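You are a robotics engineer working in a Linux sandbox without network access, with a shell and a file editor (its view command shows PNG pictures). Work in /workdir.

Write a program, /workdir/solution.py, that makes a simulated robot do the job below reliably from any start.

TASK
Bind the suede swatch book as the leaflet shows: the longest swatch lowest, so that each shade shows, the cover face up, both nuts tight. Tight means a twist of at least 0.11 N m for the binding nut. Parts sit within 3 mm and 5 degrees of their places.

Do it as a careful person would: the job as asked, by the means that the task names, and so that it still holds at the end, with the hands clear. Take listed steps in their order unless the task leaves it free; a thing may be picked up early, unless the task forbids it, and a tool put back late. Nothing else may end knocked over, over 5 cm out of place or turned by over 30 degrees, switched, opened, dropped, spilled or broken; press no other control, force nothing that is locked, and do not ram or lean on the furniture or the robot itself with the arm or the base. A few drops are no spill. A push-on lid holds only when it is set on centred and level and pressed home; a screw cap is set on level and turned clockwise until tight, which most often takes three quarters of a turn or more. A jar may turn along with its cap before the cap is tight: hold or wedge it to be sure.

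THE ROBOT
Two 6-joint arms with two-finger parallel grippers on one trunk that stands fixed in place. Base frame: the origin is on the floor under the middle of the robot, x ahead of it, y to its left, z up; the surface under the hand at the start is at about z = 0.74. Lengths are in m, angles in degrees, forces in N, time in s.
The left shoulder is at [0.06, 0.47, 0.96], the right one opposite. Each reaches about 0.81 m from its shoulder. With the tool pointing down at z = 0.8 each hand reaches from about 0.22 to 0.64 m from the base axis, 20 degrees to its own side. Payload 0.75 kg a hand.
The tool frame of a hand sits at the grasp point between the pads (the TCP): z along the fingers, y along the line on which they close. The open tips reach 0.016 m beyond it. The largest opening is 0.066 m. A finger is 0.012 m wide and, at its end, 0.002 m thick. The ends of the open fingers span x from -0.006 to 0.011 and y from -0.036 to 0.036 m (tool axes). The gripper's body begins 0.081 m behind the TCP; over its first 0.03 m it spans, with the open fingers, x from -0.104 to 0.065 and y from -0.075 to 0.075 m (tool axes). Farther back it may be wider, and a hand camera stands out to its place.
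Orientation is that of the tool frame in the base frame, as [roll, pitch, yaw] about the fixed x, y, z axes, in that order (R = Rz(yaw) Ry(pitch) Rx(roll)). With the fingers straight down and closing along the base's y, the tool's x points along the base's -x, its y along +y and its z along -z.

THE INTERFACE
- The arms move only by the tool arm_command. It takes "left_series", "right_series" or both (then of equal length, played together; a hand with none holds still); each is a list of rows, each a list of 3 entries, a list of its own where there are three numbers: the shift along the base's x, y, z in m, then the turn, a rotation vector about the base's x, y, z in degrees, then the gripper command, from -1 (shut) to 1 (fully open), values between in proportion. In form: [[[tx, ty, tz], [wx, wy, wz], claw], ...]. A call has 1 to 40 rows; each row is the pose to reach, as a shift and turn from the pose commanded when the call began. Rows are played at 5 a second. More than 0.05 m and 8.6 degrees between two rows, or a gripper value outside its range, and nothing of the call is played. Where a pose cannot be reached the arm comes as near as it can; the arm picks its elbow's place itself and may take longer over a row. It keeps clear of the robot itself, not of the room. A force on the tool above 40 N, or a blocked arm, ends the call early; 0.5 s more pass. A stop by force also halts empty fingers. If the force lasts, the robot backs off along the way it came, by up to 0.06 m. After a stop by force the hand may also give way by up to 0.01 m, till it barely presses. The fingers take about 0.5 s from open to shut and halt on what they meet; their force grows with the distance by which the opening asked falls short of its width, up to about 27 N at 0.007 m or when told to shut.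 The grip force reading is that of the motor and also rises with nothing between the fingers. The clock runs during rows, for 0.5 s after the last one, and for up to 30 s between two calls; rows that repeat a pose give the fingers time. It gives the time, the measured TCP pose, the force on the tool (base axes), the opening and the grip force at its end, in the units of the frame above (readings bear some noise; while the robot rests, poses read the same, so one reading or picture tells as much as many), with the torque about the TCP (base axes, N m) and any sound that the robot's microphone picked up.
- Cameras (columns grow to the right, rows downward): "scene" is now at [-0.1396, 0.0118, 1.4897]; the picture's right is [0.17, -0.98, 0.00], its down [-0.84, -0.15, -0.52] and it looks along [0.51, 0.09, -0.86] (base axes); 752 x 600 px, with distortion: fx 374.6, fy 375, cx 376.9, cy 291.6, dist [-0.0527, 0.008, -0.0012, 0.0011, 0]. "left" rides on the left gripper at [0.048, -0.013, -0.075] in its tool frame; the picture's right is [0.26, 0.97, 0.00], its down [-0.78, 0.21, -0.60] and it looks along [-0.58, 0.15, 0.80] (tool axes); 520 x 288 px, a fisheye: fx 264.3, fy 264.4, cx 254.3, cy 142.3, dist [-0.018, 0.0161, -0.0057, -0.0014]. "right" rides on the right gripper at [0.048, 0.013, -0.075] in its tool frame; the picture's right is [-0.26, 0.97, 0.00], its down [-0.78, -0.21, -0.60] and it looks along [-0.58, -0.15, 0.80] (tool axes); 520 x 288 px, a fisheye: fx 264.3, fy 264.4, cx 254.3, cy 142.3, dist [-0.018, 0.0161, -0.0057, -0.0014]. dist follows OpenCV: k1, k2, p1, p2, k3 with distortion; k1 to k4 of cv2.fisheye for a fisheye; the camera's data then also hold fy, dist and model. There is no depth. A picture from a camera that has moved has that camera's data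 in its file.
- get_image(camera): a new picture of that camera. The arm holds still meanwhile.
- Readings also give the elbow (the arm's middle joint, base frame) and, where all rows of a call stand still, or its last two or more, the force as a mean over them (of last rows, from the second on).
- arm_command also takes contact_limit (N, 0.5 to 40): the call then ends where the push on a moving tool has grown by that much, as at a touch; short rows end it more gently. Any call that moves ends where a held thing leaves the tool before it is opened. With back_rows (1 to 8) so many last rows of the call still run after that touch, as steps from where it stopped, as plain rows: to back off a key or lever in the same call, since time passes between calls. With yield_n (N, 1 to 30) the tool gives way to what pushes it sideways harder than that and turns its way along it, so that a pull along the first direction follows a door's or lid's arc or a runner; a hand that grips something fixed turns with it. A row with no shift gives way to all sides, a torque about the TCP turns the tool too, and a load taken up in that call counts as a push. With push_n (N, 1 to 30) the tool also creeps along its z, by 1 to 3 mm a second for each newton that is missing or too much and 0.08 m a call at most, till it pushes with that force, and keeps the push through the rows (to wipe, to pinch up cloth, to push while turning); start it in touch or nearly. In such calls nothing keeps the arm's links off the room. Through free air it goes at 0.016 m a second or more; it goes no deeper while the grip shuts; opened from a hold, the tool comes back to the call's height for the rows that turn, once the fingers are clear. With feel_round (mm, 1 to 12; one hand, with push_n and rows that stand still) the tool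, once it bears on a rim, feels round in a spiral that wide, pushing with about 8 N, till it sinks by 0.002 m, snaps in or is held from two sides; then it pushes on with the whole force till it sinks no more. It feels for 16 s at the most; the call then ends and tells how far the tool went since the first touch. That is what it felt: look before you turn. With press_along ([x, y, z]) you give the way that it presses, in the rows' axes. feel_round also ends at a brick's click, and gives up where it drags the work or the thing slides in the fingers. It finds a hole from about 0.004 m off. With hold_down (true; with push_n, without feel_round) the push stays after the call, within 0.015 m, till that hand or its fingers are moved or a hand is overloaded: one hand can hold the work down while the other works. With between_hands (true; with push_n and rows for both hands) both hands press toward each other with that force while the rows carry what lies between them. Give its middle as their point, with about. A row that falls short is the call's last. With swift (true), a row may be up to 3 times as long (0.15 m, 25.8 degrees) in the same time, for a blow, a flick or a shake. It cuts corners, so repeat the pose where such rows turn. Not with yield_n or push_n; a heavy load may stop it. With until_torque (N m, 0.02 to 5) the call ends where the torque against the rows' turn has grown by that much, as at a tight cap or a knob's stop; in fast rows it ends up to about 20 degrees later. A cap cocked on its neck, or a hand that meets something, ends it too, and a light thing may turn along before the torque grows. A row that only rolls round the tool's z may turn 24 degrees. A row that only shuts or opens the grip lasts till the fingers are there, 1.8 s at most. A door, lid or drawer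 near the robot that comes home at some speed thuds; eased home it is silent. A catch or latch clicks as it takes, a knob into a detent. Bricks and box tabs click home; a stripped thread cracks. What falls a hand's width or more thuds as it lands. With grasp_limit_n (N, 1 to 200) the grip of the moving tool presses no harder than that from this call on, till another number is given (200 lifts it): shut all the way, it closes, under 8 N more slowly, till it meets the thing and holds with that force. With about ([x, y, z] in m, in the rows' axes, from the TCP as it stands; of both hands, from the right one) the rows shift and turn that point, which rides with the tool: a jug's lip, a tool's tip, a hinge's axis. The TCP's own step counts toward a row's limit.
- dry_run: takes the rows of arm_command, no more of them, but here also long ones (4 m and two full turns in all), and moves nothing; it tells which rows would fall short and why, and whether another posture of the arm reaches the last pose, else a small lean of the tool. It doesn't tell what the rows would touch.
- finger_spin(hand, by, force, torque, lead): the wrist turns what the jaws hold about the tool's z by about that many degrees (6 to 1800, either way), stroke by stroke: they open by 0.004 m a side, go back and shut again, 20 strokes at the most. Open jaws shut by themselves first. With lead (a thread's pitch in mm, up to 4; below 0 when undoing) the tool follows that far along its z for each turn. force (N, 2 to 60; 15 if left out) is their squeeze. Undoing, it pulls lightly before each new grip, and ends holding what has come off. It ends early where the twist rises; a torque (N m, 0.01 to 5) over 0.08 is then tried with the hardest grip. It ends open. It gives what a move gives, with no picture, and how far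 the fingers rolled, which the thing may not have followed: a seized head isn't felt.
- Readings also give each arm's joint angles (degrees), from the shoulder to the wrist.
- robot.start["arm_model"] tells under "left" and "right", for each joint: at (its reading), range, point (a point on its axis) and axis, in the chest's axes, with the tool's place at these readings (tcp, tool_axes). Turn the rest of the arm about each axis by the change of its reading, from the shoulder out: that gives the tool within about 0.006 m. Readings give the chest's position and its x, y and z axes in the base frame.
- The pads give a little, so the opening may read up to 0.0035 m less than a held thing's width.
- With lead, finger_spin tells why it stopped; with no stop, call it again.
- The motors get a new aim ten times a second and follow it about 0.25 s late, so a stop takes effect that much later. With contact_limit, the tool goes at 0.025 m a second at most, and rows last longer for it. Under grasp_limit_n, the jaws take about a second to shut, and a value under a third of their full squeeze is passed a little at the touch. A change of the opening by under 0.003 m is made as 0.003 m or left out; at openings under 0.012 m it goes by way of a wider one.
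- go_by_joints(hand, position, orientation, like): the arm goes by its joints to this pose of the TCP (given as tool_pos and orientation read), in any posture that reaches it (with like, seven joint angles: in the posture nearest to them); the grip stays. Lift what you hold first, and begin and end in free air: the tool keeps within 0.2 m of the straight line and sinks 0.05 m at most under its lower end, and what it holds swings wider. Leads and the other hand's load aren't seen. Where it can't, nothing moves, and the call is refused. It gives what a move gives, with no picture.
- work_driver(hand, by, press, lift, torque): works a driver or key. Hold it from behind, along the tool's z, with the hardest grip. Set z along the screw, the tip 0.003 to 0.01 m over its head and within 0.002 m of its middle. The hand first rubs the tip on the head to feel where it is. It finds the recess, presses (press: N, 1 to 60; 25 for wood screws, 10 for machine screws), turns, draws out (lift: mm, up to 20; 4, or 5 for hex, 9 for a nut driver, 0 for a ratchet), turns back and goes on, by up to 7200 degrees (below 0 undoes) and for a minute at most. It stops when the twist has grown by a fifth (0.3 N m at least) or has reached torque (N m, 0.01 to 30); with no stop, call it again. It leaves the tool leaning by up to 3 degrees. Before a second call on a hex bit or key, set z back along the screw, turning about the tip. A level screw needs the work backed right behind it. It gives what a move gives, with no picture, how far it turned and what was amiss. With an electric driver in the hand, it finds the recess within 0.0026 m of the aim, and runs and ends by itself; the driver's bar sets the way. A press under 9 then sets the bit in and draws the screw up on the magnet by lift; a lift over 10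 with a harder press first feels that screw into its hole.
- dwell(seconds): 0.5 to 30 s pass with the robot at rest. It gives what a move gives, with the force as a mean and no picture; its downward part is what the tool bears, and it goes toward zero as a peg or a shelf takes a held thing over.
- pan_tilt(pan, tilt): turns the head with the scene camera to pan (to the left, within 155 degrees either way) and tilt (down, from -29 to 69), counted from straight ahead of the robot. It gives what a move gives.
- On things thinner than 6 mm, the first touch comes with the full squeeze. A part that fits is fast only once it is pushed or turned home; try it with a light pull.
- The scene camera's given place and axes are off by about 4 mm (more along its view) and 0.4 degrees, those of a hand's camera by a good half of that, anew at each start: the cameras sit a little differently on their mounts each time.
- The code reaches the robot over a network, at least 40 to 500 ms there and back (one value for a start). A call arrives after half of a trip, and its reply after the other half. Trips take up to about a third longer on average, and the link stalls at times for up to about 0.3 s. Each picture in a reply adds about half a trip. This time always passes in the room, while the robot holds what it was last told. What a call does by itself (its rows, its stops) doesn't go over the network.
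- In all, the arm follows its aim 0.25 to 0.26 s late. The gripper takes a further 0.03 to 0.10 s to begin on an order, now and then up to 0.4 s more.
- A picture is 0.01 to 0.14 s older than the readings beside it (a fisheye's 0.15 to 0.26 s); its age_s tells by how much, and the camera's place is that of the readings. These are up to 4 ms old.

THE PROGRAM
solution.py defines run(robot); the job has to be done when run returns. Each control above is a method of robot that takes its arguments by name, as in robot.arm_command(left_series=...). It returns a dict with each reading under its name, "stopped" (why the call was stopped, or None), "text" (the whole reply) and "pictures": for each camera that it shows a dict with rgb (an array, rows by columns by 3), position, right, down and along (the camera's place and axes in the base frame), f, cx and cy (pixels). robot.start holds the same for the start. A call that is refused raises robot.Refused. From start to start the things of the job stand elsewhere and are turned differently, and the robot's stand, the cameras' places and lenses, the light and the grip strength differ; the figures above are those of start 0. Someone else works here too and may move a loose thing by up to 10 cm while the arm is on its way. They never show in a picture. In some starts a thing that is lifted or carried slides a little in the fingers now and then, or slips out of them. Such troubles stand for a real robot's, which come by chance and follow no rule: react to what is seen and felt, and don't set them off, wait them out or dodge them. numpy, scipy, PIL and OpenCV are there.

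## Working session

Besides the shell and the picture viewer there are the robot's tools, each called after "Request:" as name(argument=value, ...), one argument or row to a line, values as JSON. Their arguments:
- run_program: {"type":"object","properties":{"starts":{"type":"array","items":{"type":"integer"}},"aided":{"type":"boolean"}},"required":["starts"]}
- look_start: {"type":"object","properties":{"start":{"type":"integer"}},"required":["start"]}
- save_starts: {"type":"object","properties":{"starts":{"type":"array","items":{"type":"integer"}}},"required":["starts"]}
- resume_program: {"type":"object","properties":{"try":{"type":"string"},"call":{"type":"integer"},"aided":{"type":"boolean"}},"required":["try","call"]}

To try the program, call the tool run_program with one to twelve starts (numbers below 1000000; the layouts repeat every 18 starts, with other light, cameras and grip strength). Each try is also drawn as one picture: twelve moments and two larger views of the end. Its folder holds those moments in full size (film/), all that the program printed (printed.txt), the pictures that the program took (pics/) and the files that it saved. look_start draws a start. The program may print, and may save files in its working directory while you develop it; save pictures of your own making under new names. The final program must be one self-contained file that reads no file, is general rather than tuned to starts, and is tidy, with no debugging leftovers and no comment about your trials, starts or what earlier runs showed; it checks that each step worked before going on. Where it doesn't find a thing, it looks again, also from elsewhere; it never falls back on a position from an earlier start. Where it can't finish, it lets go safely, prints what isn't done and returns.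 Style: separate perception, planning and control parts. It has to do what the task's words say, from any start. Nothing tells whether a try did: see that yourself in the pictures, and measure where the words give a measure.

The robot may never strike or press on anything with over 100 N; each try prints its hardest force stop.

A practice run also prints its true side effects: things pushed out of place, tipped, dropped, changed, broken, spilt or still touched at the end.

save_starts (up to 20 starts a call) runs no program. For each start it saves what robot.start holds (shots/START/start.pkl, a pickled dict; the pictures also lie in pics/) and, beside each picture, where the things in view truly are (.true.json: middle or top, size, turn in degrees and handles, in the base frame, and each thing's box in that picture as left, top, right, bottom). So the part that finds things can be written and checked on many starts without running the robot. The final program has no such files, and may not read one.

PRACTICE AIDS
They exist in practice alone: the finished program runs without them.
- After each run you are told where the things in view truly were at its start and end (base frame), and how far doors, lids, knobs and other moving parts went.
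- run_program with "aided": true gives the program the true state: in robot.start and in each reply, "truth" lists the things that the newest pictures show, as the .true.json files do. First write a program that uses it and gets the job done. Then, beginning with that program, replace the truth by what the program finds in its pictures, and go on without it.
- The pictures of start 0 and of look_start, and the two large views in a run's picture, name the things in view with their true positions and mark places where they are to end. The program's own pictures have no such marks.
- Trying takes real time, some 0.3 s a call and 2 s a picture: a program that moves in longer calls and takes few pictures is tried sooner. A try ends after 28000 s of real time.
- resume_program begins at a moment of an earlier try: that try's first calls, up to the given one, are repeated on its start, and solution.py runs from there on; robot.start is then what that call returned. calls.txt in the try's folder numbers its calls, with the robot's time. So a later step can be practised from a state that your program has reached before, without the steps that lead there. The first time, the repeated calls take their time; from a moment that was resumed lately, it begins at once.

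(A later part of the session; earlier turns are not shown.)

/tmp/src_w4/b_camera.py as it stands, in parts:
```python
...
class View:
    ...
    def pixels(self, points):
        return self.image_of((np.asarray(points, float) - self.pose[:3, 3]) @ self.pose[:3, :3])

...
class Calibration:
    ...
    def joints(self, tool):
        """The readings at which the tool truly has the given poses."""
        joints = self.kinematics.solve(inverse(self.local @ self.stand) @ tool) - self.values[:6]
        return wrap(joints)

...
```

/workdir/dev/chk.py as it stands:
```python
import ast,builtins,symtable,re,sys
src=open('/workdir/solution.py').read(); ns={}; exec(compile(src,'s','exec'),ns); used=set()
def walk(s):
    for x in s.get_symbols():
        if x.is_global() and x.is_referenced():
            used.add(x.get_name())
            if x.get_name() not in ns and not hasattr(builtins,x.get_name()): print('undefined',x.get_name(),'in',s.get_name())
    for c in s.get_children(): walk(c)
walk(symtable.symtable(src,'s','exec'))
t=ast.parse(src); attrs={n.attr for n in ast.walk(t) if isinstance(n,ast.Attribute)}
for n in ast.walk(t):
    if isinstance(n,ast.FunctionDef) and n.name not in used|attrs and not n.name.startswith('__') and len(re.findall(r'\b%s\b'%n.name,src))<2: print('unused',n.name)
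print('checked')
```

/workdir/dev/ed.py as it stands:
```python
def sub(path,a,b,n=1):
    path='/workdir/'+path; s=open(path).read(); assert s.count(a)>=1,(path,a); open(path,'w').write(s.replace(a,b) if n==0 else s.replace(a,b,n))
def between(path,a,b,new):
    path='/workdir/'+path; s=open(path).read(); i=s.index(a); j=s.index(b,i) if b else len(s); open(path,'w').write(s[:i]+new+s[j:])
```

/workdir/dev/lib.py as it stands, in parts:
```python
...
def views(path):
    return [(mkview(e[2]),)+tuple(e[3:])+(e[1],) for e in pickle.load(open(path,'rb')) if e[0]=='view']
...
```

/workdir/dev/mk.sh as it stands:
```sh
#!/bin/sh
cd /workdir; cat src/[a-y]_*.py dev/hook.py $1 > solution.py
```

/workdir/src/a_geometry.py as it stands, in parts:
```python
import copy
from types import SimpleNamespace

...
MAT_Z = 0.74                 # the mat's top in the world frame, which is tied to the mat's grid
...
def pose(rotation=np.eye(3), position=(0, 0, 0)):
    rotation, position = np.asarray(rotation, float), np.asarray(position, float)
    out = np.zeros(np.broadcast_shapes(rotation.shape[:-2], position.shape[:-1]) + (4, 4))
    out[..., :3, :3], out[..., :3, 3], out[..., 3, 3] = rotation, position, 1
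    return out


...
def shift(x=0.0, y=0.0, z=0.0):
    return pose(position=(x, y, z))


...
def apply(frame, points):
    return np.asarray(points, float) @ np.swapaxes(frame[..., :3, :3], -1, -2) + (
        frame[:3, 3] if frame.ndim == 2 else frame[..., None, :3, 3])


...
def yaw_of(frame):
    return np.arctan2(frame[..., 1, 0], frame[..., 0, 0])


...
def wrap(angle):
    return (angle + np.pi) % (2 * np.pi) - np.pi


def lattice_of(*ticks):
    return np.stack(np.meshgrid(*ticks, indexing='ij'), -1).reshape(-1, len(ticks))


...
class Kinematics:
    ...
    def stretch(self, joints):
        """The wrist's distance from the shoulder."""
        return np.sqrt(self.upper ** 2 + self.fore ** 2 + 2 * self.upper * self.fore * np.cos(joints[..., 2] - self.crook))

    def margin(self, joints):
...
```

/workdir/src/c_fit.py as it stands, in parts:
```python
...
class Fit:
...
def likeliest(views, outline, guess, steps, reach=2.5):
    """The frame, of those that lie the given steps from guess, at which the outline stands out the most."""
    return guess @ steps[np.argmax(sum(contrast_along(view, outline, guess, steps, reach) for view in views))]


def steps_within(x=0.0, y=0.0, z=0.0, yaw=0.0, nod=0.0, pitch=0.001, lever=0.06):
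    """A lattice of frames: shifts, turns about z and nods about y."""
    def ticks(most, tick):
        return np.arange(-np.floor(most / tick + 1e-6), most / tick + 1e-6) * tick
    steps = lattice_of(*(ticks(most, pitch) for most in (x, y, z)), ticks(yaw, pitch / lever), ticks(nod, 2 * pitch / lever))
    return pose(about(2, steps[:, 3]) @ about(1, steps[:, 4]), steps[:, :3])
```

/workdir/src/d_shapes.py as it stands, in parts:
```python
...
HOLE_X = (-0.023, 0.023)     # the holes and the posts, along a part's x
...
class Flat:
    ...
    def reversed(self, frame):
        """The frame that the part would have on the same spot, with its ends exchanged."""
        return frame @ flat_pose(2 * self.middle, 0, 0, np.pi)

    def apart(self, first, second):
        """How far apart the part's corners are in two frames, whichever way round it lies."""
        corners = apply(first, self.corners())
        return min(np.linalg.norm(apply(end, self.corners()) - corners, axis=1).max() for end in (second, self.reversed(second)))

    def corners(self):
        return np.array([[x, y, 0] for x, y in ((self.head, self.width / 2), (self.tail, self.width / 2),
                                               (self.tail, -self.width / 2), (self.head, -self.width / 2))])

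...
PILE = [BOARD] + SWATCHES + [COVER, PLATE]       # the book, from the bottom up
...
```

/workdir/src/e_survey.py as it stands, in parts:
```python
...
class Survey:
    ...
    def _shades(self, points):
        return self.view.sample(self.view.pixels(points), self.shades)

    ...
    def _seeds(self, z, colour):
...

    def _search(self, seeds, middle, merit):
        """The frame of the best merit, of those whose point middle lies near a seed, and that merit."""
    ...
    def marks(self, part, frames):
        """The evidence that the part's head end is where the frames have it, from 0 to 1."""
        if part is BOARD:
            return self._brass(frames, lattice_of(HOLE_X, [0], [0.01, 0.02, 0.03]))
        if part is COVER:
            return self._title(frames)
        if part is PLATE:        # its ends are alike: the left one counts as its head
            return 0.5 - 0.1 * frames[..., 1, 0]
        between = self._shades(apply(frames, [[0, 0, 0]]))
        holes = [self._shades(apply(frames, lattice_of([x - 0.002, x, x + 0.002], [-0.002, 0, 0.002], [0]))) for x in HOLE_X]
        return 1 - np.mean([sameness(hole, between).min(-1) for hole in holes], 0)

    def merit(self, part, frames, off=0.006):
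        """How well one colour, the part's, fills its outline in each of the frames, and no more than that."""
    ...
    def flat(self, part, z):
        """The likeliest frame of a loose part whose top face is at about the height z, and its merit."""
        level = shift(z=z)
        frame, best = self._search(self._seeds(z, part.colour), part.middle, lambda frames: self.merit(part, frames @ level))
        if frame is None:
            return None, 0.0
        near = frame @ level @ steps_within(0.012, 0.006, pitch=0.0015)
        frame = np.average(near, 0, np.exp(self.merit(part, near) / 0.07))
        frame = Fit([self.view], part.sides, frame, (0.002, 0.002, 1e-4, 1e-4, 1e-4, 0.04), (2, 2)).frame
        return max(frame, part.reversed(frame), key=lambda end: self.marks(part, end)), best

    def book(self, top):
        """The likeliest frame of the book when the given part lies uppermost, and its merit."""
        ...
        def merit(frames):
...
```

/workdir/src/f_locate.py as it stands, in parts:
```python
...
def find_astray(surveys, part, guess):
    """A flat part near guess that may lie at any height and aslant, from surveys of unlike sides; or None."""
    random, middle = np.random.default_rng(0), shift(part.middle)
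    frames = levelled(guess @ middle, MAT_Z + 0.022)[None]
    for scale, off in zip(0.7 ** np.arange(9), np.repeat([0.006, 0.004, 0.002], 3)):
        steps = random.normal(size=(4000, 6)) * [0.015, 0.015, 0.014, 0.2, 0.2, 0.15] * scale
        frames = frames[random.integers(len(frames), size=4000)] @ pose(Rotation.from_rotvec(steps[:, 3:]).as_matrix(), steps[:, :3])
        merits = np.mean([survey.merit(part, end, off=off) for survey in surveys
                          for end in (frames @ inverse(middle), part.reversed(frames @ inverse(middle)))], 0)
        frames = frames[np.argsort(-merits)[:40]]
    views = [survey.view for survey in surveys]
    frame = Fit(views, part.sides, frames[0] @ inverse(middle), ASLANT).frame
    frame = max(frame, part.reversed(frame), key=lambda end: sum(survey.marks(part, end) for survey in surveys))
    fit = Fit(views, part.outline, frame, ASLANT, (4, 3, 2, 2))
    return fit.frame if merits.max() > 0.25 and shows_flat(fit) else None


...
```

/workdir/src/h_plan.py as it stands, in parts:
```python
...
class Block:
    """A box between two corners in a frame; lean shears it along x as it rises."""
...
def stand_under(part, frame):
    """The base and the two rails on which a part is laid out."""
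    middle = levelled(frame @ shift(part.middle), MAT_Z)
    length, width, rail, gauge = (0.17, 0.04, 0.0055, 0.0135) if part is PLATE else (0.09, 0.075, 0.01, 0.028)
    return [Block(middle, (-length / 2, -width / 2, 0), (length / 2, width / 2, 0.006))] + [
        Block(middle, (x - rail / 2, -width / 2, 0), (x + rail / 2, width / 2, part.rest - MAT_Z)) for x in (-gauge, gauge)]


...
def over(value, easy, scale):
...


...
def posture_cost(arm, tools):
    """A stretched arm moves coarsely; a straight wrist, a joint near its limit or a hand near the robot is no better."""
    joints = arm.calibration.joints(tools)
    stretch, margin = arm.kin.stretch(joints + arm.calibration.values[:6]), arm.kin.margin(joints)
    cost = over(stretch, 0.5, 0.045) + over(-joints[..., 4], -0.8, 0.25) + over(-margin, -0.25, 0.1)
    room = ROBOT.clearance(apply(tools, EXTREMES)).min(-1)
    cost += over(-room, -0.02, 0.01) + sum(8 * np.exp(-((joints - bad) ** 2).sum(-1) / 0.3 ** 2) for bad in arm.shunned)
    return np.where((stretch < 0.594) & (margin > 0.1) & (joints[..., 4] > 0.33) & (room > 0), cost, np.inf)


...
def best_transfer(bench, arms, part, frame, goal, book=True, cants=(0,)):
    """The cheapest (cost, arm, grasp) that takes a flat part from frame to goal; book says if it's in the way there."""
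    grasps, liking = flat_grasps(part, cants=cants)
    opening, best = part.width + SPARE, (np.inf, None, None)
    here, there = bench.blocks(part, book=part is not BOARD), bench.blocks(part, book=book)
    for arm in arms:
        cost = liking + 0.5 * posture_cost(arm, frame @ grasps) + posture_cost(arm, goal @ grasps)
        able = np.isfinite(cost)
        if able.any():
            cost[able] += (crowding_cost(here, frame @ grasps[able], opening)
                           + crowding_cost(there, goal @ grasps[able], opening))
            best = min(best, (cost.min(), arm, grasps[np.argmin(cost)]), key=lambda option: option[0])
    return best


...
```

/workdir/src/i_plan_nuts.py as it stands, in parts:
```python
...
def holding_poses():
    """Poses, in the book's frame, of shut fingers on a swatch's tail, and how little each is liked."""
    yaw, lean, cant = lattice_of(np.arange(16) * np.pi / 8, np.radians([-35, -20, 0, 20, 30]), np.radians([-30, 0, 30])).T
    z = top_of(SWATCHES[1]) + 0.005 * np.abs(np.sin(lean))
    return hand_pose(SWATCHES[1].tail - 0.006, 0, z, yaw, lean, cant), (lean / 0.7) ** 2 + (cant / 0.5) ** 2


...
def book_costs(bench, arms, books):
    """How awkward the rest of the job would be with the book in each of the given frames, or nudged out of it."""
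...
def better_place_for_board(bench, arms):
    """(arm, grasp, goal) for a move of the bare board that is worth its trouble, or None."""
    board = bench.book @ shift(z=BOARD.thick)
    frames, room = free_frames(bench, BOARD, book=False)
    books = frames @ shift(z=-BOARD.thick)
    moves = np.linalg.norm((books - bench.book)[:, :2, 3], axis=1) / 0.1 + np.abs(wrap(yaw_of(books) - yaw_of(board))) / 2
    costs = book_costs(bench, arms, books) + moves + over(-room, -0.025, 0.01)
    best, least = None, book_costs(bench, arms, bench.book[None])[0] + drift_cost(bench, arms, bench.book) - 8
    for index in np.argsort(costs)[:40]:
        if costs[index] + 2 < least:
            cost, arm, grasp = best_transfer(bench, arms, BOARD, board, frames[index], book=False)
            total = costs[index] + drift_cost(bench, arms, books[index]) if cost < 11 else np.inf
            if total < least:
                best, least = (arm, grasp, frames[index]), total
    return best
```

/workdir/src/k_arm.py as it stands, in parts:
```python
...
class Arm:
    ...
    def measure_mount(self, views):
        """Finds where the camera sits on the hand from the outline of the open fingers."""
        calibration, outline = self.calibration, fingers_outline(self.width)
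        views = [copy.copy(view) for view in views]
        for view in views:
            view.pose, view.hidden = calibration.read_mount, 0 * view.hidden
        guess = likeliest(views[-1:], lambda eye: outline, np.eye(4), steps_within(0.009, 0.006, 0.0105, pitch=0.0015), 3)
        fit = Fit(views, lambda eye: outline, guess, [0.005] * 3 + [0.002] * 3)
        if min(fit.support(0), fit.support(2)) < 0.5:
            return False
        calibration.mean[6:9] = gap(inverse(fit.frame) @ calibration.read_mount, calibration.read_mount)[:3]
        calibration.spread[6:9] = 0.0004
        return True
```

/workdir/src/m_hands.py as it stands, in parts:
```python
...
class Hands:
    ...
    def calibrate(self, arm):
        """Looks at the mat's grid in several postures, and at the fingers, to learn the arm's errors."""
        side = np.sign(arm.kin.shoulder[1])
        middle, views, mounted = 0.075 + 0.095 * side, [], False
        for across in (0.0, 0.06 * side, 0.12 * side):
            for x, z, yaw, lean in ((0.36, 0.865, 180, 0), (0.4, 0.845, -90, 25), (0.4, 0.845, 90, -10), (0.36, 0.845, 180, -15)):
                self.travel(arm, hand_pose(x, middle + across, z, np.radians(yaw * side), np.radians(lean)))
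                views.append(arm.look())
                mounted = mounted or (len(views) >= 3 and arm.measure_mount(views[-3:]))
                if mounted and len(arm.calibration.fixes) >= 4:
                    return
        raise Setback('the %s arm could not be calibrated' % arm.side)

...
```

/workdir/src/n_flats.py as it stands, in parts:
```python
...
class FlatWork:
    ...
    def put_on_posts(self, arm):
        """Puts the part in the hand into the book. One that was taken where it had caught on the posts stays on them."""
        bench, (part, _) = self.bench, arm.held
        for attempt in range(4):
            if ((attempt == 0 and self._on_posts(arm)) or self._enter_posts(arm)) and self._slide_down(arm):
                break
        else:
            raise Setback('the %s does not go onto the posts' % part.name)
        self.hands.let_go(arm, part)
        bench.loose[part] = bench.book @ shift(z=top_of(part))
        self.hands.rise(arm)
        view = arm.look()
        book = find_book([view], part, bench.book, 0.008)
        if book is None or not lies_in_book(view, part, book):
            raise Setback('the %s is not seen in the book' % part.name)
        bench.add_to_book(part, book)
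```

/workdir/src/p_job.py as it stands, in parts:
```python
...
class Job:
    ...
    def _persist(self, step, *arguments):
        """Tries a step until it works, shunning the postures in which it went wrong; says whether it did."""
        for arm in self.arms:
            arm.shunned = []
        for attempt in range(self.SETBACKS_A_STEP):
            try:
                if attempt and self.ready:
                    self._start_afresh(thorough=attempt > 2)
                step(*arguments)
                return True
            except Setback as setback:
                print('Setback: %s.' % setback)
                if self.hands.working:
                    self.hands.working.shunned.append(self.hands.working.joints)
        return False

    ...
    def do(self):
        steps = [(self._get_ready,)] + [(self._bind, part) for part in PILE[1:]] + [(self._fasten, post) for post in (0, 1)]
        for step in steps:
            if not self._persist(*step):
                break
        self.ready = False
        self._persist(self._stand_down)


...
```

View /workdir/runs/058_start9/film.png

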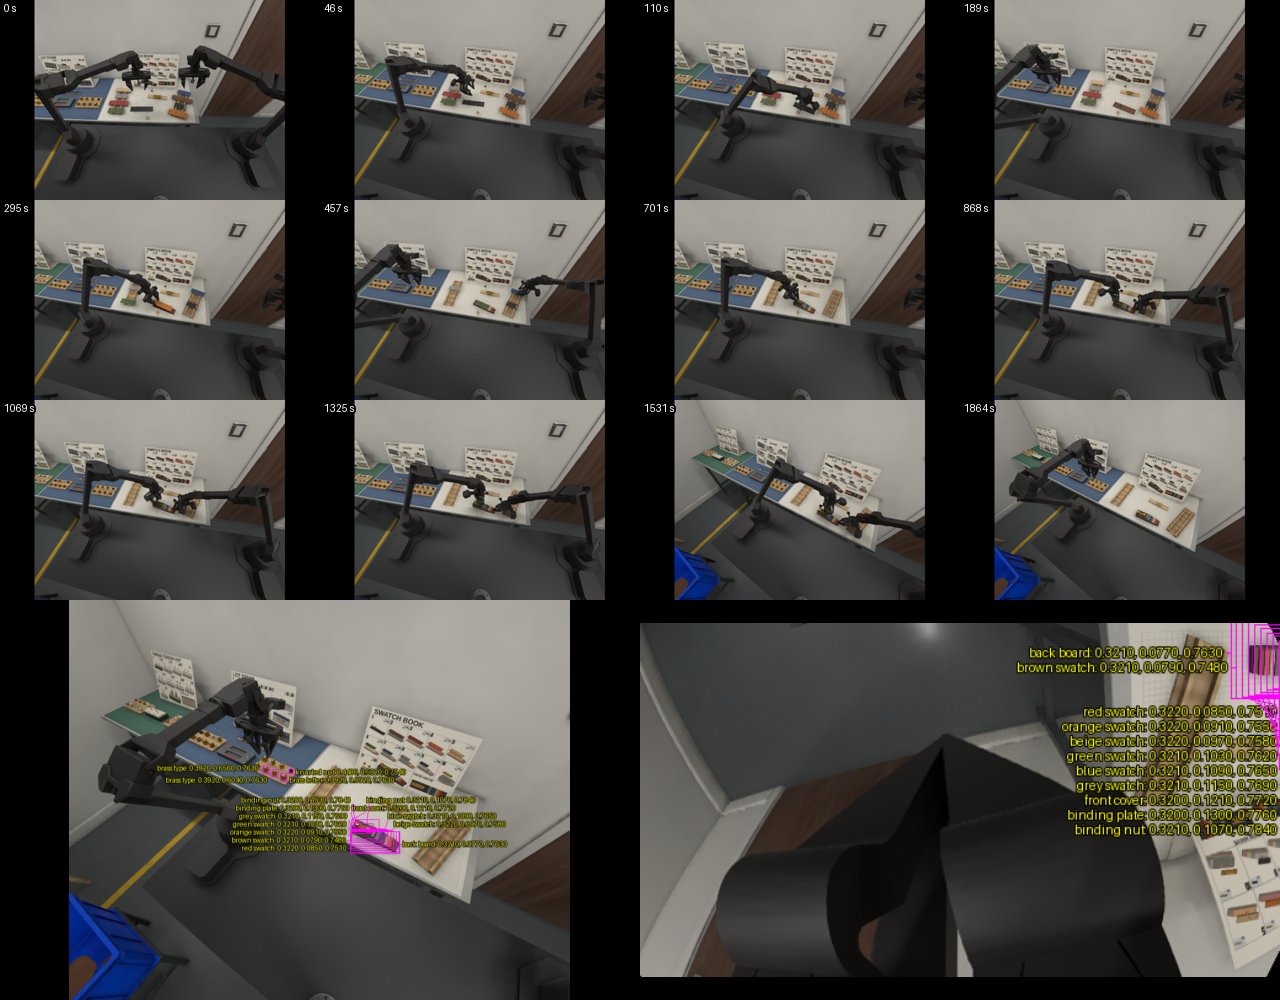

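```bash
cd /workdir; cat src/b_camera.py src/c_fit.py; awk 'length>120{print FILENAME": "FNR": "length}' src/*.py
```

```text
# ======================================================================================
# Perception: cameras, the mat's grid, and where the hands truly are
# ======================================================================================

class View:
    """A picture with its lens and its camera's pose (x right, y down, z along the view)."""

    def __init__(self, picture):
        self.rgb = picture['rgb']
        self.focal = np.array([picture['f'], picture.get('fy', picture['f'])])
        self.centre = np.array([picture['cx'], picture['cy']])
        self.dist = np.asarray(picture['dist'], float)
        self.fisheye = picture['model'] == 'fisheye'
        axes = orthonormal(np.stack([picture['right'], picture['down'], picture['along']], 1))
        self.pose = pose(axes, picture['position'])
        self.smooth = cv2.GaussianBlur(self.rgb.astype(np.float32), (0, 0), 0.6)
        self.hidden = np.zeros(self.rgb.shape[:2], np.uint8)     # by the fingers or by what they hold
        self.fingers = self.hidden.copy()                        # by the fingers alone
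        self.fixed = False

    def _bend(self, angle):
        k, s = self.dist, angle * angle
        return angle * (1 + s * (k[0] + s * (k[1] + s * (k[2] + s * k[3]))))

    def _distort(self, flat):
        k, x, y = self.dist, flat[..., 0], flat[..., 1]
        s = np.minimum(x * x + y * y, 3.0)
        g = 1 + s * (k[0] + s * (k[1] + s * k[4]))
        return np.stack([x * g + 2 * k[2] * x * y + k[3] * (s + 2 * x * x),
                         y * g + k[2] * (s + 2 * y * y) + 2 * k[3] * x * y], -1)

    def image_of(self, local):
        """Pixels of points that are given in the camera's frame."""
        if self.fisheye:
            radius = np.hypot(local[..., 0], local[..., 1]) + 1e-12
            angle = np.minimum(np.arctan2(radius, local[..., 2]), 1.45)
            flat = local[..., :2] * (self._bend(angle) / radius)[..., None]
        else:
            flat = self._distort(local[..., :2] / np.maximum(local[..., 2:], 1e-3))
        return flat * self.focal + self.centre

    def pixels(self, points):
        return self.image_of((np.asarray(points, float) - self.pose[:3, 3]) @ self.pose[:3, :3])

    def rays(self, pixels):
        """Unit directions of pixels in the camera's frame."""
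        seen = (np.asarray(pixels, float) - self.centre) / self.focal
        if self.fisheye:
            bent = np.hypot(seen[..., 0], seen[..., 1]) + 1e-12
            angle = bent.copy()
            for _ in range(6):
                angle += bent - self._bend(angle)
            return np.concatenate([seen * (np.sin(angle) / bent)[..., None], np.cos(angle)[..., None]], -1)
        flat = seen.copy()
        for _ in range(10):
            flat += seen - self._distort(flat)
        rays = np.concatenate([flat, np.ones(flat.shape[:-1] + (1,))], -1)
        return rays / np.linalg.norm(rays, axis=-1, keepdims=True)

    def on_level(self, pixels, z):
        rays = self.rays(pixels) @ self.pose[:3, :3].T
        return self.pose[:3, 3] + rays * ((z - self.pose[2, 3]) / np.minimum(rays[..., 2:], -1e-3))

    def sample(self, pixels, image=None):
        image = self.smooth if image is None else image
        where = np.asarray(pixels, np.float32).reshape(-1, 2)
        count = len(where)
        where = np.concatenate([where, np.zeros((-count % 256 + 256, 2), np.float32)]).reshape(-1, 256, 2)
        values = cv2.remap(image, where, None, cv2.INTER_LINEAR, borderMode=cv2.BORDER_REPLICATE)
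        return values.reshape((-1,) + image.shape[2:])[:count].reshape(np.shape(pixels)[:-1] + image.shape[2:])

    def shows(self, pixels, border=2):
        """Which pixels lie in the picture and clear of what is known to be in the way."""
        height, width = self.hidden.shape
        u, v = pixels[..., 0], pixels[..., 1]
        inside = (u > border) & (u < width - 1 - border) & (v > border) & (v < height - 1 - border)
        return inside & (self.sample(pixels, self.hidden) == 0)


def grid_lines(rgb):
    """Points on thin dark lines over a pale ground: their pixels, directions and strengths."""
    level = np.log(cv2.GaussianBlur(rgb.astype(np.float32).mean(2), (0, 0), 0.9) + 4)
    gx, gy = (cv2.Sobel(level, cv2.CV_32F, a, 1 - a, ksize=1) / 2 for a in (1, 0))
    xx, yy = (cv2.Sobel(level, cv2.CV_32F, a, 2 - a, ksize=1) for a in (2, 0))
    xy = cv2.Sobel(level, cv2.CV_32F, 1, 1, ksize=3) / 4
    root = np.hypot((xx - yy) / 2, xy)
    across, along = (xx + yy) / 2 + root, (xx + yy) / 2 - root
    angle = 0.5 * np.arctan2(2 * xy, xx - yy)
    nx, ny = np.cos(angle), np.sin(angle)
    offset = -(gx * nx + gy * ny) / np.maximum(across, 1e-6)
    soft = cv2.GaussianBlur(rgb, (0, 0), 1.2).astype(np.float32)
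    box = np.ones((7, 7), np.uint8)
    darkest, palest = cv2.erode(level, box), cv2.dilate(level, box)
    colour = cv2.dilate((soft.max(2) - soft.min(2)) / (soft.max(2) + 1), box)
    line = ((across > 0.006) & (np.abs(along) < 0.4 * across) & (np.abs(offset * nx) < 0.55)
            & (np.abs(offset * ny) < 0.55) & (palest - darkest < 0.42) & (darkest > np.log(52)) & (colour < 0.3))
    line[:3] = line[-3:] = line[:, :3] = line[:, -3:] = False
    v, u = np.nonzero(line)
    cos2, sin2 = (cv2.GaussianBlur((np.maximum(across, 0) * f(2 * angle)).astype(np.float32), (0, 0), 1.0)[v, u]
                  for f in (np.cos, np.sin))
    normal = 0.5 * np.arctan2(sin2, cos2)
    return (np.stack([u + (offset * nx)[v, u], v + (offset * ny)[v, u]], 1),
            np.stack([np.sin(normal), -np.cos(normal)], 1), across[v, u])


def grid_fix(view, loose):
    """The camera's pose from the mat's grid, up to whole squares, starting from view.pose.

    The fit begins on a few squares and spreads as far as its own certainty allows. It returns
    the pose, its covariance and, per axis, the strength of each of five neighbouring lines.
    """
    start = view.pose
    pixels, heading, strength = grid_lines(view.rgb)
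    rays = view.rays(pixels)
    steep = -(rays @ start[:3, :3].T)[:, 2]
    keep = (steep > 0.4) & (steep ** 2 * view.focal[0] * GRID / (start[2, 3] - MAT_Z) > 5.5) & view.shows(pixels)
    pixels, heading, strength, rays = pixels[keep], heading[keep], strength[keep], rays[keep]
    if len(pixels) < 200:
        return None
    every = np.arange(len(pixels))
    flat = view.on_level(pixels, MAT_Z)[:, :2]
    run = np.abs(view.on_level(pixels + 0.5 * heading, MAT_Z)[:, :2] - flat)
    axis = np.argmin(run, 1)
    trust = (run.min(1) < 0.5 * run.max(1)) * np.minimum(strength / 0.025, 1)
    wave = trust * np.exp(2j * np.pi * flat[every, axis] / GRID)
    seeds = flat[::max(1, len(flat) // 150)]
    near = np.linalg.norm(seeds[:, None] - flat[None], axis=2) < 1.5 * GRID
    phases = np.stack([near @ (wave * (axis == a)) for a in (0, 1)], 1)
    merit = np.abs(phases).min(1)
    prior = np.diag(1 / np.array([0.05, 0.05] + ([0.008] + [0.06] * 3 if loose else [0.002] + [0.012] * 3)) ** 2)
    best, best_share = None, 0.35
    for _ in range(4):
        seed = np.argmax(merit)
        if merit[seed] < 8 or best_share > 0.7:
            break
        merit[np.linalg.norm(seeds - seeds[seed], axis=1) < 2.5 * GRID] = 0
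        camera = shift(*(-np.angle(phases[seed]) / (2 * np.pi) * GRID)) @ start
        used, spread = near[seed], np.full(len(pixels), GRID / 7)
        for step in range(14):
            way = rays @ camera[:3, :3].T
            down, height = np.maximum(-way[:, 2:], 0.1), camera[2, 3] - MAT_Z
            slope = way[every, axis] / down[:, 0]
            place = camera[axis, 3] + height * slope
            miss = place - np.round(place / GRID) * GRID
            lever = np.eye(3)[axis] + np.eye(3)[2] * slope[:, None]
            scale = view.focal[0] / np.linalg.norm(height * lever / down, axis=1)
            jacobian = np.concatenate([lever, np.cross(way, height * lever / down)], 1)
            if step >= 2:
                spread = 3 * np.sqrt(((jacobian @ cover) * jacobian).sum(1))
                used = used | (spread < GRID / 7)
            weight = used * trust / (1 + (miss * scale / (0.5 + spread * scale)) ** 2) ** 2
            weighted = jacobian * (weight * (scale / 0.4) ** 2)[:, None]
            cover = np.linalg.inv(weighted.T @ jacobian + prior)
            camera = nudged(camera, -cover @ (weighted.T @ miss + prior @ gap(camera, start)))
        agree = (weight > 0) & (np.abs(miss * scale) < 0.6)
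        share = agree.sum() / max(1, (trust > 0).sum())
        if share > best_share and min((agree & (axis == a)).sum() for a in (0, 1)) > 80:
            number = np.round(place / GRID).astype(int) % 5
            groups = [[strength[agree & (axis == a) & (number == n)] for n in range(5)] for a in (0, 1)]
            bold = np.array([[np.median(g) if len(g) > 8 else 0 for g in row] for row in groups])
            best, best_share = (camera, cover, bold), share
    return best


class Lattice:
    """Settles the whole squares that a grid fix leaves open, for both arms alike."""

    def __init__(self):
        self.bold = None

    def place(self, camera, cover, bold, expected, calibration):
        """The camera's pose in the world frame, or None if the fix can't be trusted."""
        back = inverse(calibration.mount)
        miss = (camera @ back - expected @ back)[:2, 3]
        squares = np.round(miss / GRID)
        ranked = np.sort(bold, 1)
        clear = bool((ranked[:, 0] > 0).all() and (ranked[:, -1] > 1.2 * ranked[:, -2]).all())
        if self.bold is None and clear:
            self.bold = bold.argmax(1) - squares
        if clear:
            phase = bold.argmax(1) - self.bold
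            squares = phase + 5 * np.round((miss / GRID - phase) / 5)
        camera = shift(*(-squares * GRID)) @ camera
        off = gap(camera @ back, expected @ back)
        if len(calibration.fixes) < 3:
            return camera if clear else None
        near = np.abs(off[:3]).max() < (0.008 if clear else 0.004) and np.linalg.norm(off[3:]) < 0.035
        return camera if near else None


class Calibration:
    """What lies between one arm's readings and the truth, learnt from fixes on the grid.

    Its values: six joint offsets, the camera's shift and turn on its mount, and the shift
    and yaw of the robot in the world frame.
    """

    SPREAD = np.array([0.02, 0.02, 0.03, 0.06, 0.06, 0.1] + [0.0025] * 3 + [0.006] * 3 + [0.02] * 3 + [0.03])
    NOISE = np.array([0.0006] * 3 + [0.002] * 3)

    def __init__(self, kinematics, mount):
        self.kinematics, self.read_mount = kinematics, mount
        self.mean, self.spread = np.zeros(16), self.SPREAD.copy()
        self.values = np.zeros(16)
        self.fixes = []
        self.local = np.eye(4)

    @property
    def mount(self):
        return nudged(self.read_mount, self.values[6:12])

    @property
    def stand(self):
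        return flat_pose(*self.values[12:])

    def _camera(self, joints):
        return self.stand @ self.kinematics.forward(joints + self.values[:6]) @ self.mount

    def tool(self, joints):
        return self.local @ self.stand @ self.kinematics.forward(joints + self.values[:6])

    def camera(self, joints):
        return self.local @ self._camera(joints)

    def jacobian(self, joints, point):
        """How a frame that rides on the tool moves in the world frame with each joint."""
        true = joints + self.values[:6]
        slopes = self.kinematics.jacobian(true, (self.kinematics.forward(true) @ point)[:3, 3])
        return np.kron(np.eye(2), (self.local @ self.stand)[:3, :3]) @ slopes

    def joints(self, tool):
        """The readings at which the tool truly has the given poses."""
        joints = self.kinematics.solve(inverse(self.local @ self.stand) @ tool) - self.values[:6]
        return wrap(joints)

    def add(self, joints, camera, cover):
        information = np.linalg.inv(cover + np.diag(self.NOISE ** 2))
        self.fixes = [fix for fix in self.fixes if np.abs(fix[0] - joints).max() > 0.06][-40:]
        self.fixes.append((joints, camera, information))
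        for _ in range(3 if len(self.fixes) < 6 else 1):
            normal = np.diag(1 / self.spread ** 2)
            pull = (self.mean - self.values) / self.spread ** 2
            stand, mount = self.stand, self.mount
            for at, seen, weight in self.fixes:
                tool = self.kinematics.forward(at + self.values[:6])
                model = stand @ tool @ mount
                jacobian = np.zeros((6, 16))
                jacobian[:, :6] = np.kron(np.eye(2), stand[:3, :3]) @ self.kinematics.jacobian(
                    at + self.values[:6], (tool @ mount)[:3, 3])
                jacobian[:, 6:12] = np.kron(np.eye(2), (stand @ tool)[:3, :3])
                jacobian[:3, 12:15] = np.eye(3)
                jacobian[:, 15] = *np.cross([0, 0, 1], model[:3, 3] - stand[:3, 3]), 0, 0, 1
                miss = gap(seen, model)
                weight = weight / (1 + miss @ weight @ miss / 100)
                normal += jacobian.T @ weight @ jacobian
                pull += jacobian.T @ weight @ miss
            self.values = self.values + np.linalg.solve(normal, pull)
        model = self._camera(joints)
        noise = np.diag(self.NOISE ** 2)
        self.local = nudged(model, noise @ information @ gap(camera, model)) @ inverse(model)


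# ======================================================================================
# Perception: fitting the outlines of known shapes to pictures
# ======================================================================================

def stroke(start, end, outward, group, weight=1.0, spacing=0.002):
    """Points along a straight edge. A row holds place, direction, outward side, weight and group."""
    start, end = np.asarray(start, float), np.asarray(end, float)
    length = np.linalg.norm(end - start)
    count = max(3, int(length / spacing))
    places = start + (end - start) * ((np.arange(count) + 0.5) / count)[:, None]
    return np.hstack([places, np.tile([*(end - start) / length, *outward, weight, group], (count, 1))])


def arc(centre, radius, angles, group, weight=1.0, hole=False):
    """Points along a level circle, in the form that stroke gives."""
    out = np.stack([np.cos(angles), np.sin(angles), 0 * angles], 1)
    return np.hstack([np.asarray(centre) + radius * out, np.cross([0, 0, 1], out), -out if hole else out,
                      np.tile([weight, group], (len(angles), 1))])


def cylinder(eye, centre, radius, top, foot, group):
    """The outline of an upright cylinder as it is seen from eye."""
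    toward = np.arctan2(eye[1] - centre[1], eye[0] - centre[0])
    half = np.arccos(min(1.0, radius / np.hypot(eye[0] - centre[0], eye[1] - centre[1])))
    count = int(10 + 1400 * radius)
    rows = [arc((*centre, top), radius, toward + np.linspace(half, 2 * np.pi - half, count), group)]
    if half > 0.6:
        for angle in (toward - half, toward + half):
            out = np.array([np.cos(angle), np.sin(angle), 0])
            rows.append(stroke((*centre, foot) + radius * out, (*centre, top) + radius * out, out, group))
    return np.vstack(rows)


def nearest_edges(view, pixels, normals, span):
    """How far along its normal each pixel's likeliest edge lies, and how clear that edge is (0 to 1)."""
    offsets = np.arange(-span - 1, span + 1.01, 0.5)
    line = pixels[:, None] + normals[:, None] * offsets[:, None]
    side = normals[:, None, ::-1] * [0.8, -0.8]
    profile = (view.sample(line - side) + view.sample(line) + view.sample(line + side)) / 3
    slope = np.linalg.norm(profile[:, 2:] - profile[:, :-2], axis=2)
    before, here, after = slope[:, :-2], slope[:, 1:-1], slope[:, 2:]
    contrast = here / (profile[:, 2:-2].mean(2) + 40)
    clear = contrast ** 2 / (contrast ** 2 + 0.06 ** 2) * ((here >= before) & (here > after))
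    offsets = offsets[2:-2]
    best = np.arange(len(pixels)), np.argmax(clear * contrast ** 0.35 * np.exp(-(offsets / span) ** 2), 1)
    fine = 0.25 * (after - before)[best] / np.maximum((2 * here - before - after)[best], 1e-6)
    return offsets[best[1]] + np.clip(fine, -0.25, 0.25), clear[best]


class Fit:
    """The pose at which a shape's outline agrees best with some views.

    outline(eye) gives the rows of the outline seen from eye, in the shape's frame; spread
    is how far the pose may be off along and about the axes of that frame.
    """

    def __init__(self, views, outline, guess, spread, spans=(6, 4, 3, 2, 2)):
        self.frame = guess
        prior = np.diag(1 / np.asarray(spread, float) ** 2)
        for span in spans:
            found = [self._matches(view, outline, span) for view in views]
            slopes, misses, clear, weights, groups = (np.concatenate(part) for part in zip(*found))
            off, step = gap(inverse(guess) @ self.frame, np.eye(4)), np.zeros(6)
            for scale in (span, span / 2, span / 4, span / 4):
                trust = weights * clear / (1 + ((misses - slopes @ step) / scale) ** 2) ** 2 / 0.5 ** 2
                step = np.linalg.solve((slopes.T * trust) @ slopes + prior, (slopes.T * trust) @ misses - prior @ off)
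            self.frame = self.frame @ nudged(np.eye(4), step)
        self.groups = groups.astype(int)
        self.agree = clear * np.exp(-((misses - slopes @ step) / 0.9) ** 2)

    def _matches(self, view, outline, span):
        rows = outline(apply(inverse(self.frame), view.pose[:3, 3]))
        rows = rows[view.shows(view.pixels(apply(self.frame, rows[:, :3])), span + 1)]
        places, tiny = rows[:, :3], 1e-5
        pixels = view.pixels(apply(self.frame, places))
        moved = np.stack([view.pixels(apply(self.frame, places + tiny * axis)) - pixels for axis in np.eye(3)], 2) / tiny
        normals = np.einsum('nij,nj->ni', moved, rows[:, 3:6])[:, ::-1] * [1, -1]
        normals /= np.linalg.norm(normals, axis=1, keepdims=True) + 1e-9
        slope = np.einsum('ni,nij->nj', normals, moved)
        outward = np.where((slope * rows[:, 6:9]).sum(1, keepdims=True) < 0, -1, 1)
        misses, clear = nearest_edges(view, pixels, normals * outward, span)
        return np.hstack([slope, np.cross(places, slope)]) * outward, misses, clear, rows[:, 9], rows[:, 10]

    def support(self, *groups):
        """The share of the visible points of these groups that lie on a clear edge; NaN if too few show."""
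        chosen = np.isin(self.groups, groups) if groups else np.ones(len(self.groups), bool)
        return float(self.agree[chosen].mean()) if chosen.sum() >= 4 else np.nan


def contrast_along(view, outline, guess, steps, reach):
    """For each step away from guess, how unlike the colours are that the outline parts there."""
    rows = outline(apply(inverse(guess), view.pose[:3, 3]))
    rows = rows[np.argsort(rows[:, 10], kind='stable')][::1 + len(rows) // 160]
    centre = view.pixels(apply(guess, rows[:, :3]))
    normals = (view.pixels(apply(guess, rows[:, :3] + 1e-5 * rows[:, 3:6])) - centre)[:, ::-1] * [1, -1]
    normals *= reach / (np.linalg.norm(normals, axis=1, keepdims=True) + 1e-12)
    pixels = view.pixels(apply(guess @ steps, rows[:, :3]))
    first, second = view.sample(pixels + normals), view.sample(pixels - normals)
    contrast = np.linalg.norm(first - second, axis=2) / ((first + second).mean(2) / 2 + 40)
    seen = view.shows(pixels) * rows[:, 9]
    return (seen * contrast / (contrast + 0.2)).sum(1) / (seen.sum(1) + 0.1 * rows[:, 9].sum())


def likeliest(views, outline, guess, steps, reach=2.5):
    """The frame, of those that lie the given steps from guess, at which the outline stands out the most."""
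    return guess @ steps[np.argmax(sum(contrast_along(view, outline, guess, steps, reach) for view in views))]


def steps_within(x=0.0, y=0.0, z=0.0, yaw=0.0, nod=0.0, pitch=0.001, lever=0.06):
    """A lattice of frames: shifts, turns about z and nods about y."""
    def ticks(most, tick):
        return np.arange(-np.floor(most / tick + 1e-6), most / tick + 1e-6) * tick
    steps = lattice_of(*(ticks(most, pitch) for most in (x, y, z)), ticks(yaw, pitch / lever), ticks(nod, 2 * pitch / lever))
    return pose(about(2, steps[:, 3]) @ about(1, steps[:, 4]), steps[:, :3])
src/a_geometry.py: 165: 123
src/c_fit.py: 78: 121
src/c_fit.py: 115: 125
src/d_shapes.py: 37: 129
src/e_survey.py: 142: 125
src/e_survey.py: 163: 125
src/f_locate.py: 42: 133
src/h_plan.py: 45: 124
src/h_plan.py: 206: 121
src/i_plan_nuts.py: 42: 122
src/i_plan_nuts.py: 192: 122
src/k_arm.py: 222: 122
src/m_hands.py: 84: 130
src/n_flats.py: 83: 121
src/p_job.py: 199: 124
```

```bash
cd /workdir/dev; cat > e_tmp.py <<'E'
from ed import *
sub('src/a_geometry.py','import copy\n','''"""Binds the suede swatch book.

The swatches go onto the back board's posts, the longest first, and then the cover and the plate. For each nut,
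one hand holds the book down while the other runs the nut down its post and tightens it.

The arms' readings are too coarse for that, so each picture from a hand is tied to the grid on the mat.
The file goes from geometry through perception, planning and control to the job itself.
"""

import copy
''')
sub('src/a_geometry.py',"""        return np.sqrt(self.upper ** 2 + self.fore ** 2 + 2 * self.upper * self.fore * np.cos(joints[..., 2] - self.crook))
""","""        bend = joints[..., 2] - self.crook
        return np.sqrt(self.upper ** 2 + self.fore ** 2 + 2 * self.upper * self.fore * np.cos(bend))
""")
sub('src/c_fit.py',"""        moved = np.stack([view.pixels(apply(self.frame, places + tiny * axis)) - pixels for axis in np.eye(3)], 2) / tiny
""","""        moved = np.stack([view.pixels(apply(self.frame, places + step)) - pixels for step in tiny * np.eye(3)], 2) / tiny
""".replace("moved = np.stack([view.pixels(apply(self.frame, places + step)) - pixels for step in tiny * np.eye(3)], 2) / tiny","beside = [view.pixels(apply(self.frame, places + tiny * axis)) for axis in np.eye(3)]\n        moved = (np.stack(beside, 2) - pixels[..., None]) / tiny"))
sub('src/c_fit.py',"""    steps = lattice_of(*(ticks(most, pitch) for most in (x, y, z)), ticks(yaw, pitch / lever), ticks(nod, 2 * pitch / lever))
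""","""    angle = pitch / lever
    steps = lattice_of(*(ticks(most, pitch) for most in (x, y, z)), ticks(yaw, angle), ticks(nod, 2 * angle))
""")
sub('src/d_shapes.py',"""        return min(np.linalg.norm(apply(end, self.corners()) - corners, axis=1).max() for end in (second, self.reversed(second)))
""","""        return min(np.linalg.norm(apply(end, self.corners()) - corners, axis=1).max()
                   for end in (second, self.reversed(second)))
""")
sub('src/e_survey.py',"""        holes = [self._shades(apply(frames, lattice_of([x - 0.002, x, x + 0.002], [-0.002, 0, 0.002], [0]))) for x in HOLE_X]
""","""        near = lattice_of([-0.002, 0, 0.002], [-0.002, 0, 0.002], [0])
        holes = [self._shades(apply(frames, near + [x, 0, 0])) for x in HOLE_X]
""")
sub('src/e_survey.py',"""        level = shift(z=z)
        frame, best = self._search(self._seeds(z, part.colour), part.middle, lambda frames: self.merit(part, frames @ level))
""","""        level, seeds = shift(z=z), self._seeds(z, part.colour)
        frame, best = self._search(seeds, part.middle, lambda frames: self.merit(part, frames @ level))
""")
sub('src/f_locate.py',"""        frames = frames[random.integers(len(frames), size=4000)] @ pose(Rotation.from_rotvec(steps[:, 3:]).as_matrix(), steps[:, :3])
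""","""        steps = pose(Rotation.from_rotvec(steps[:, 3:]).as_matrix(), steps[:, :3])
        frames = frames[random.integers(len(frames), size=4000)] @ steps
""")
sub('src/h_plan.py',"""    return [Block(middle, (-length / 2, -width / 2, 0), (length / 2, width / 2, 0.006))] + [
        Block(middle, (x - rail / 2, -width / 2, 0), (x + rail / 2, width / 2, part.rest - MAT_Z)) for x in (-gauge, gauge)]
""","""    rails = [Block(middle, (x - rail / 2, -width / 2, 0), (x + rail / 2, width / 2, part.rest - MAT_Z))
             for x in (-gauge, gauge)]
    return [Block(middle, (-length / 2, -width / 2, 0), (length / 2, width / 2, 0.006))] + rails
""")
sub('src/h_plan.py',"""    cost += over(-room, -0.02, 0.01) + sum(8 * np.exp(-((joints - bad) ** 2).sum(-1) / 0.3 ** 2) for bad in arm.shunned)
""","""    cost += over(-room, -0.02, 0.01)
    cost += sum(8 * np.exp(-((joints - bad) ** 2).sum(-1) / 0.3 ** 2) for bad in arm.shunned)
""")
sub('src/i_plan_nuts.py',"""    yaw, lean, cant = lattice_of(np.arange(16) * np.pi / 8, np.radians([-35, -20, 0, 20, 30]), np.radians([-30, 0, 30])).T
""","""    yaw, lean, cant = np.radians(lattice_of(np.arange(0, 360, 22.5), [-35, -20, 0, 20, 30], [-30, 0, 30])).T
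""")
sub('src/i_plan_nuts.py',"""    moves = np.linalg.norm((books - bench.book)[:, :2, 3], axis=1) / 0.1 + np.abs(wrap(yaw_of(books) - yaw_of(board))) / 2
    costs = book_costs(bench, arms, books) + moves + over(-room, -0.025, 0.01)
""","""    costs = (book_costs(bench, arms, books) + over(-room, -0.025, 0.01)
             + np.linalg.norm((books - board)[:, :2, 3], axis=1) / 0.1 + np.abs(wrap(yaw_of(books) - yaw_of(board))) / 2)
""".replace("(books - board)[:, :2, 3], axis=1) / 0.1 + np.abs","(books - board)[:, :2, 3], axis=1) / 0.1\n             + np.abs"))
sub('src/k_arm.py',"""        guess = likeliest(views[-1:], lambda eye: outline, np.eye(4), steps_within(0.009, 0.006, 0.0105, pitch=0.0015), 3)
""","""        steps = steps_within(0.009, 0.006, 0.0105, pitch=0.0015)
        guess = likeliest(views[-1:], lambda eye: outline, np.eye(4), steps, 3)
""")
sub('src/m_hands.py',"""        for across in (0.0, 0.06 * side, 0.12 * side):
            for x, z, yaw, lean in ((0.36, 0.865, 180, 0), (0.4, 0.845, -90, 25), (0.4, 0.845, 90, -10), (0.36, 0.845, 180, -15)):
""","""        postures = (0.36, 0.865, 180, 0), (0.4, 0.845, -90, 25), (0.4, 0.845, 90, -10), (0.36, 0.845, 180, -15)
        for across in (0.0, 0.06 * side, 0.12 * side):
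            for x, z, yaw, lean in postures:
""")
sub('src/n_flats.py',"Puts the part in the hand into the book. One that was taken where it had caught on the posts stays on them.","Puts the part in the hand into the book. One that was taken where it hung on the posts stays on them.")
sub('src/p_job.py',"""        steps = [(self._get_ready,)] + [(self._bind, part) for part in PILE[1:]] + [(self._fasten, post) for post in (0, 1)]
""","""        steps = [(self._get_ready,), *((self._bind, part) for part in PILE[1:]), (self._fasten, 0), (self._fasten, 1)]
""")
sub('src/p_job.py',"""            except Setback as setback:
""","""            except (Setback, ValueError) as setback:         # the latter from a search or a fit with nothing to go on
""")
E
python e_tmp.py; rm e_tmp.py; cd ..; awk 'length>120{print FILENAME": "FNR": "length}' src/*.py; dev/mk.sh dev/none.py; python dev/chk.py; cd dev; python t35.py | cut -c1-200 | grep "|"
```

```text
src/h_plan.py: 207: 121
unused sg
unused restore
checked
       | l c1.2 154..-145 lean29 nut(348,222) 0.1 0.1s | l c5.5 148..-11 lean41 nut(576,32) inf >l5.2 l29 (445,130) 2.5s
       | r c0.6 150..-149 lean29 nut(301,-67) 0.0 0.1s | r c6.7 -3..-153 lean41 nut(327,46) 60.6 >l0.7 l0 (295,-4) 1.0s
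       | l c0.7 150..-149 lean29 nut(438,128) 0.0 0.1s | l c5.4 145..-14 lean41 nut(613,-146) inf >r6.5 l29 (430,85) 2.0s
       | l c0.6 146..-153 lean29 nut(290,120) 0.0 0.1s | l c6.0 150..10 lean44 nut(396,402) 0.4 0.3s
       | l c1.2 152..-147 lean29 nut(414,121) 0.0 0.1s | l c5.9 147..-12 lean41 nut(407,165) 0.0 0.2s
       | l c0.9 150..-149 lean29 nut(345,205) 0.1 0.1s | l c6.2 145..-14 lean41 nut(478,29) inf >l2.2 l14 (460,100) 2.3s
       | l c1.2 146..-153 lean29 nut(479,177) 0.0 0.1s | l c5.9 150..-9 lean41 nut(652,275) inf >l4.0 l29 (490,190) 2.0s
       | l c0.6 152..-147 lean29 nut(309,186) 0.2 0.1s | l c7.4 145..15 lean44 nut(580,150) inf >l2.0 l14 (520,250) 2.4s
       | l c0.6 153..-146 lean29 nut(479,229) 0.0 0.1s | l c6.5 146..6 lean41 nut(575,146) inf >l2.0 l14 (520,235) 2.1s
       | l c1.1 152..-147 lean29 nut(285,111) 0.0 0.1s | l c5.7 146..-13 lean41 nut(565,98) inf >l3.0 l14 (490,190) 2.6s
       | l c0.9 148..-151 lean29 nut(302,156) 0.1 0.1s | l c5.9 153..-16 lean41 nut(653,-171) inf >r6.8 l29 (295,100) 1.8s
       | l c1.1 152..-147 lean29 nut(372,17) 133.1 >l1.1 l14 (400,85) 1.9s | l c5.9 147..-12 lean41 nut(513,85) inf >l1.5 l14 (445,130) 2.1s
       | l c1.0 152..-147 lean29 nut(416,4) 39.5 >l1.7 l14 (295,70) 2.3s | l c6.3 147..-12 lean41 nut(615,-169) inf >r5.2 l14 (295,55) 2.7s
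       | l c1.5 146..-153 lean29 nut(372,202) 0.0 0.0s | l c5.6 152..-17 lean44 nut(512,222) 0.0 0.1s
       | l c1.2 154..-145 lean29 nut(443,230) 0.0 0.1s | l c5.7 148..-11 lean41 nut(470,49) inf >l1.3 l14 (415,100) 2.1s
       | l c0.9 148..-151 lean29 nut(619,421) 0.9 0.1s | l c6.5 153..-16 lean41 nut(612,-188) inf >r6.2 l29 (415,85) 2.4s
       | l c1.7 146..-153 lean29 nut(303,275) 0.6 0.1s | l c6.2 152..-17 lean44 nut(439,124) 60.3 >l1.3 l0 (535,265) 2.3s
       | l c1.0 151..-147 lean29 nut(332,189) 0.1 0.1s | l c6.7 146..-13 lean41 nut(296,63) 0.0 0.3s
```

```bash
cd /workdir; sed -n 205,208p src/h_plan.py; cd dev; cat > e_tmp.py <<'E'
from ed import *
sub('src/h_plan.py','''"""The cheapest (cost, arm, grasp) that takes a flat part from frame to goal; book says if it's in the way there."""''','''"""The cheapest (cost, arm, grasp) that takes a flat part from frame to goal, where the book may be in the way."""''')
E
python e_tmp.py; rm e_tmp.py; cd ..; awk 'length>120{print FILENAME": "FNR": "length}' src/*.py; dev/mk.sh dev/none.py; python dev/chk.py
```

```text
def posture_cost(arm, tools):
    """A stretched arm moves coarsely; a straight wrist, a joint near its limit or a hand near the robot is no better."""
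    joints = arm.calibration.joints(tools)
src/h_plan.py: 207: 121
unused sg
unused restore
checked
```

```bash
cd /workdir/dev; cat > e_tmp.py <<'E'
from ed import *
sub('src/h_plan.py','A stretched arm moves coarsely; a straight wrist, a joint near its limit or a hand near the robot is no better.','What a stretched arm, a straight wrist, a joint near its limit and a hand near the robot cost.')
E
python e_tmp.py; rm e_tmp.py; cd ..; awk 'length>120{print FILENAME": "FNR": "length}' src/*.py; dev/mk.sh dev/none.py; python dev/chk.py
```

```text
unused sg
unused restore
checked
```

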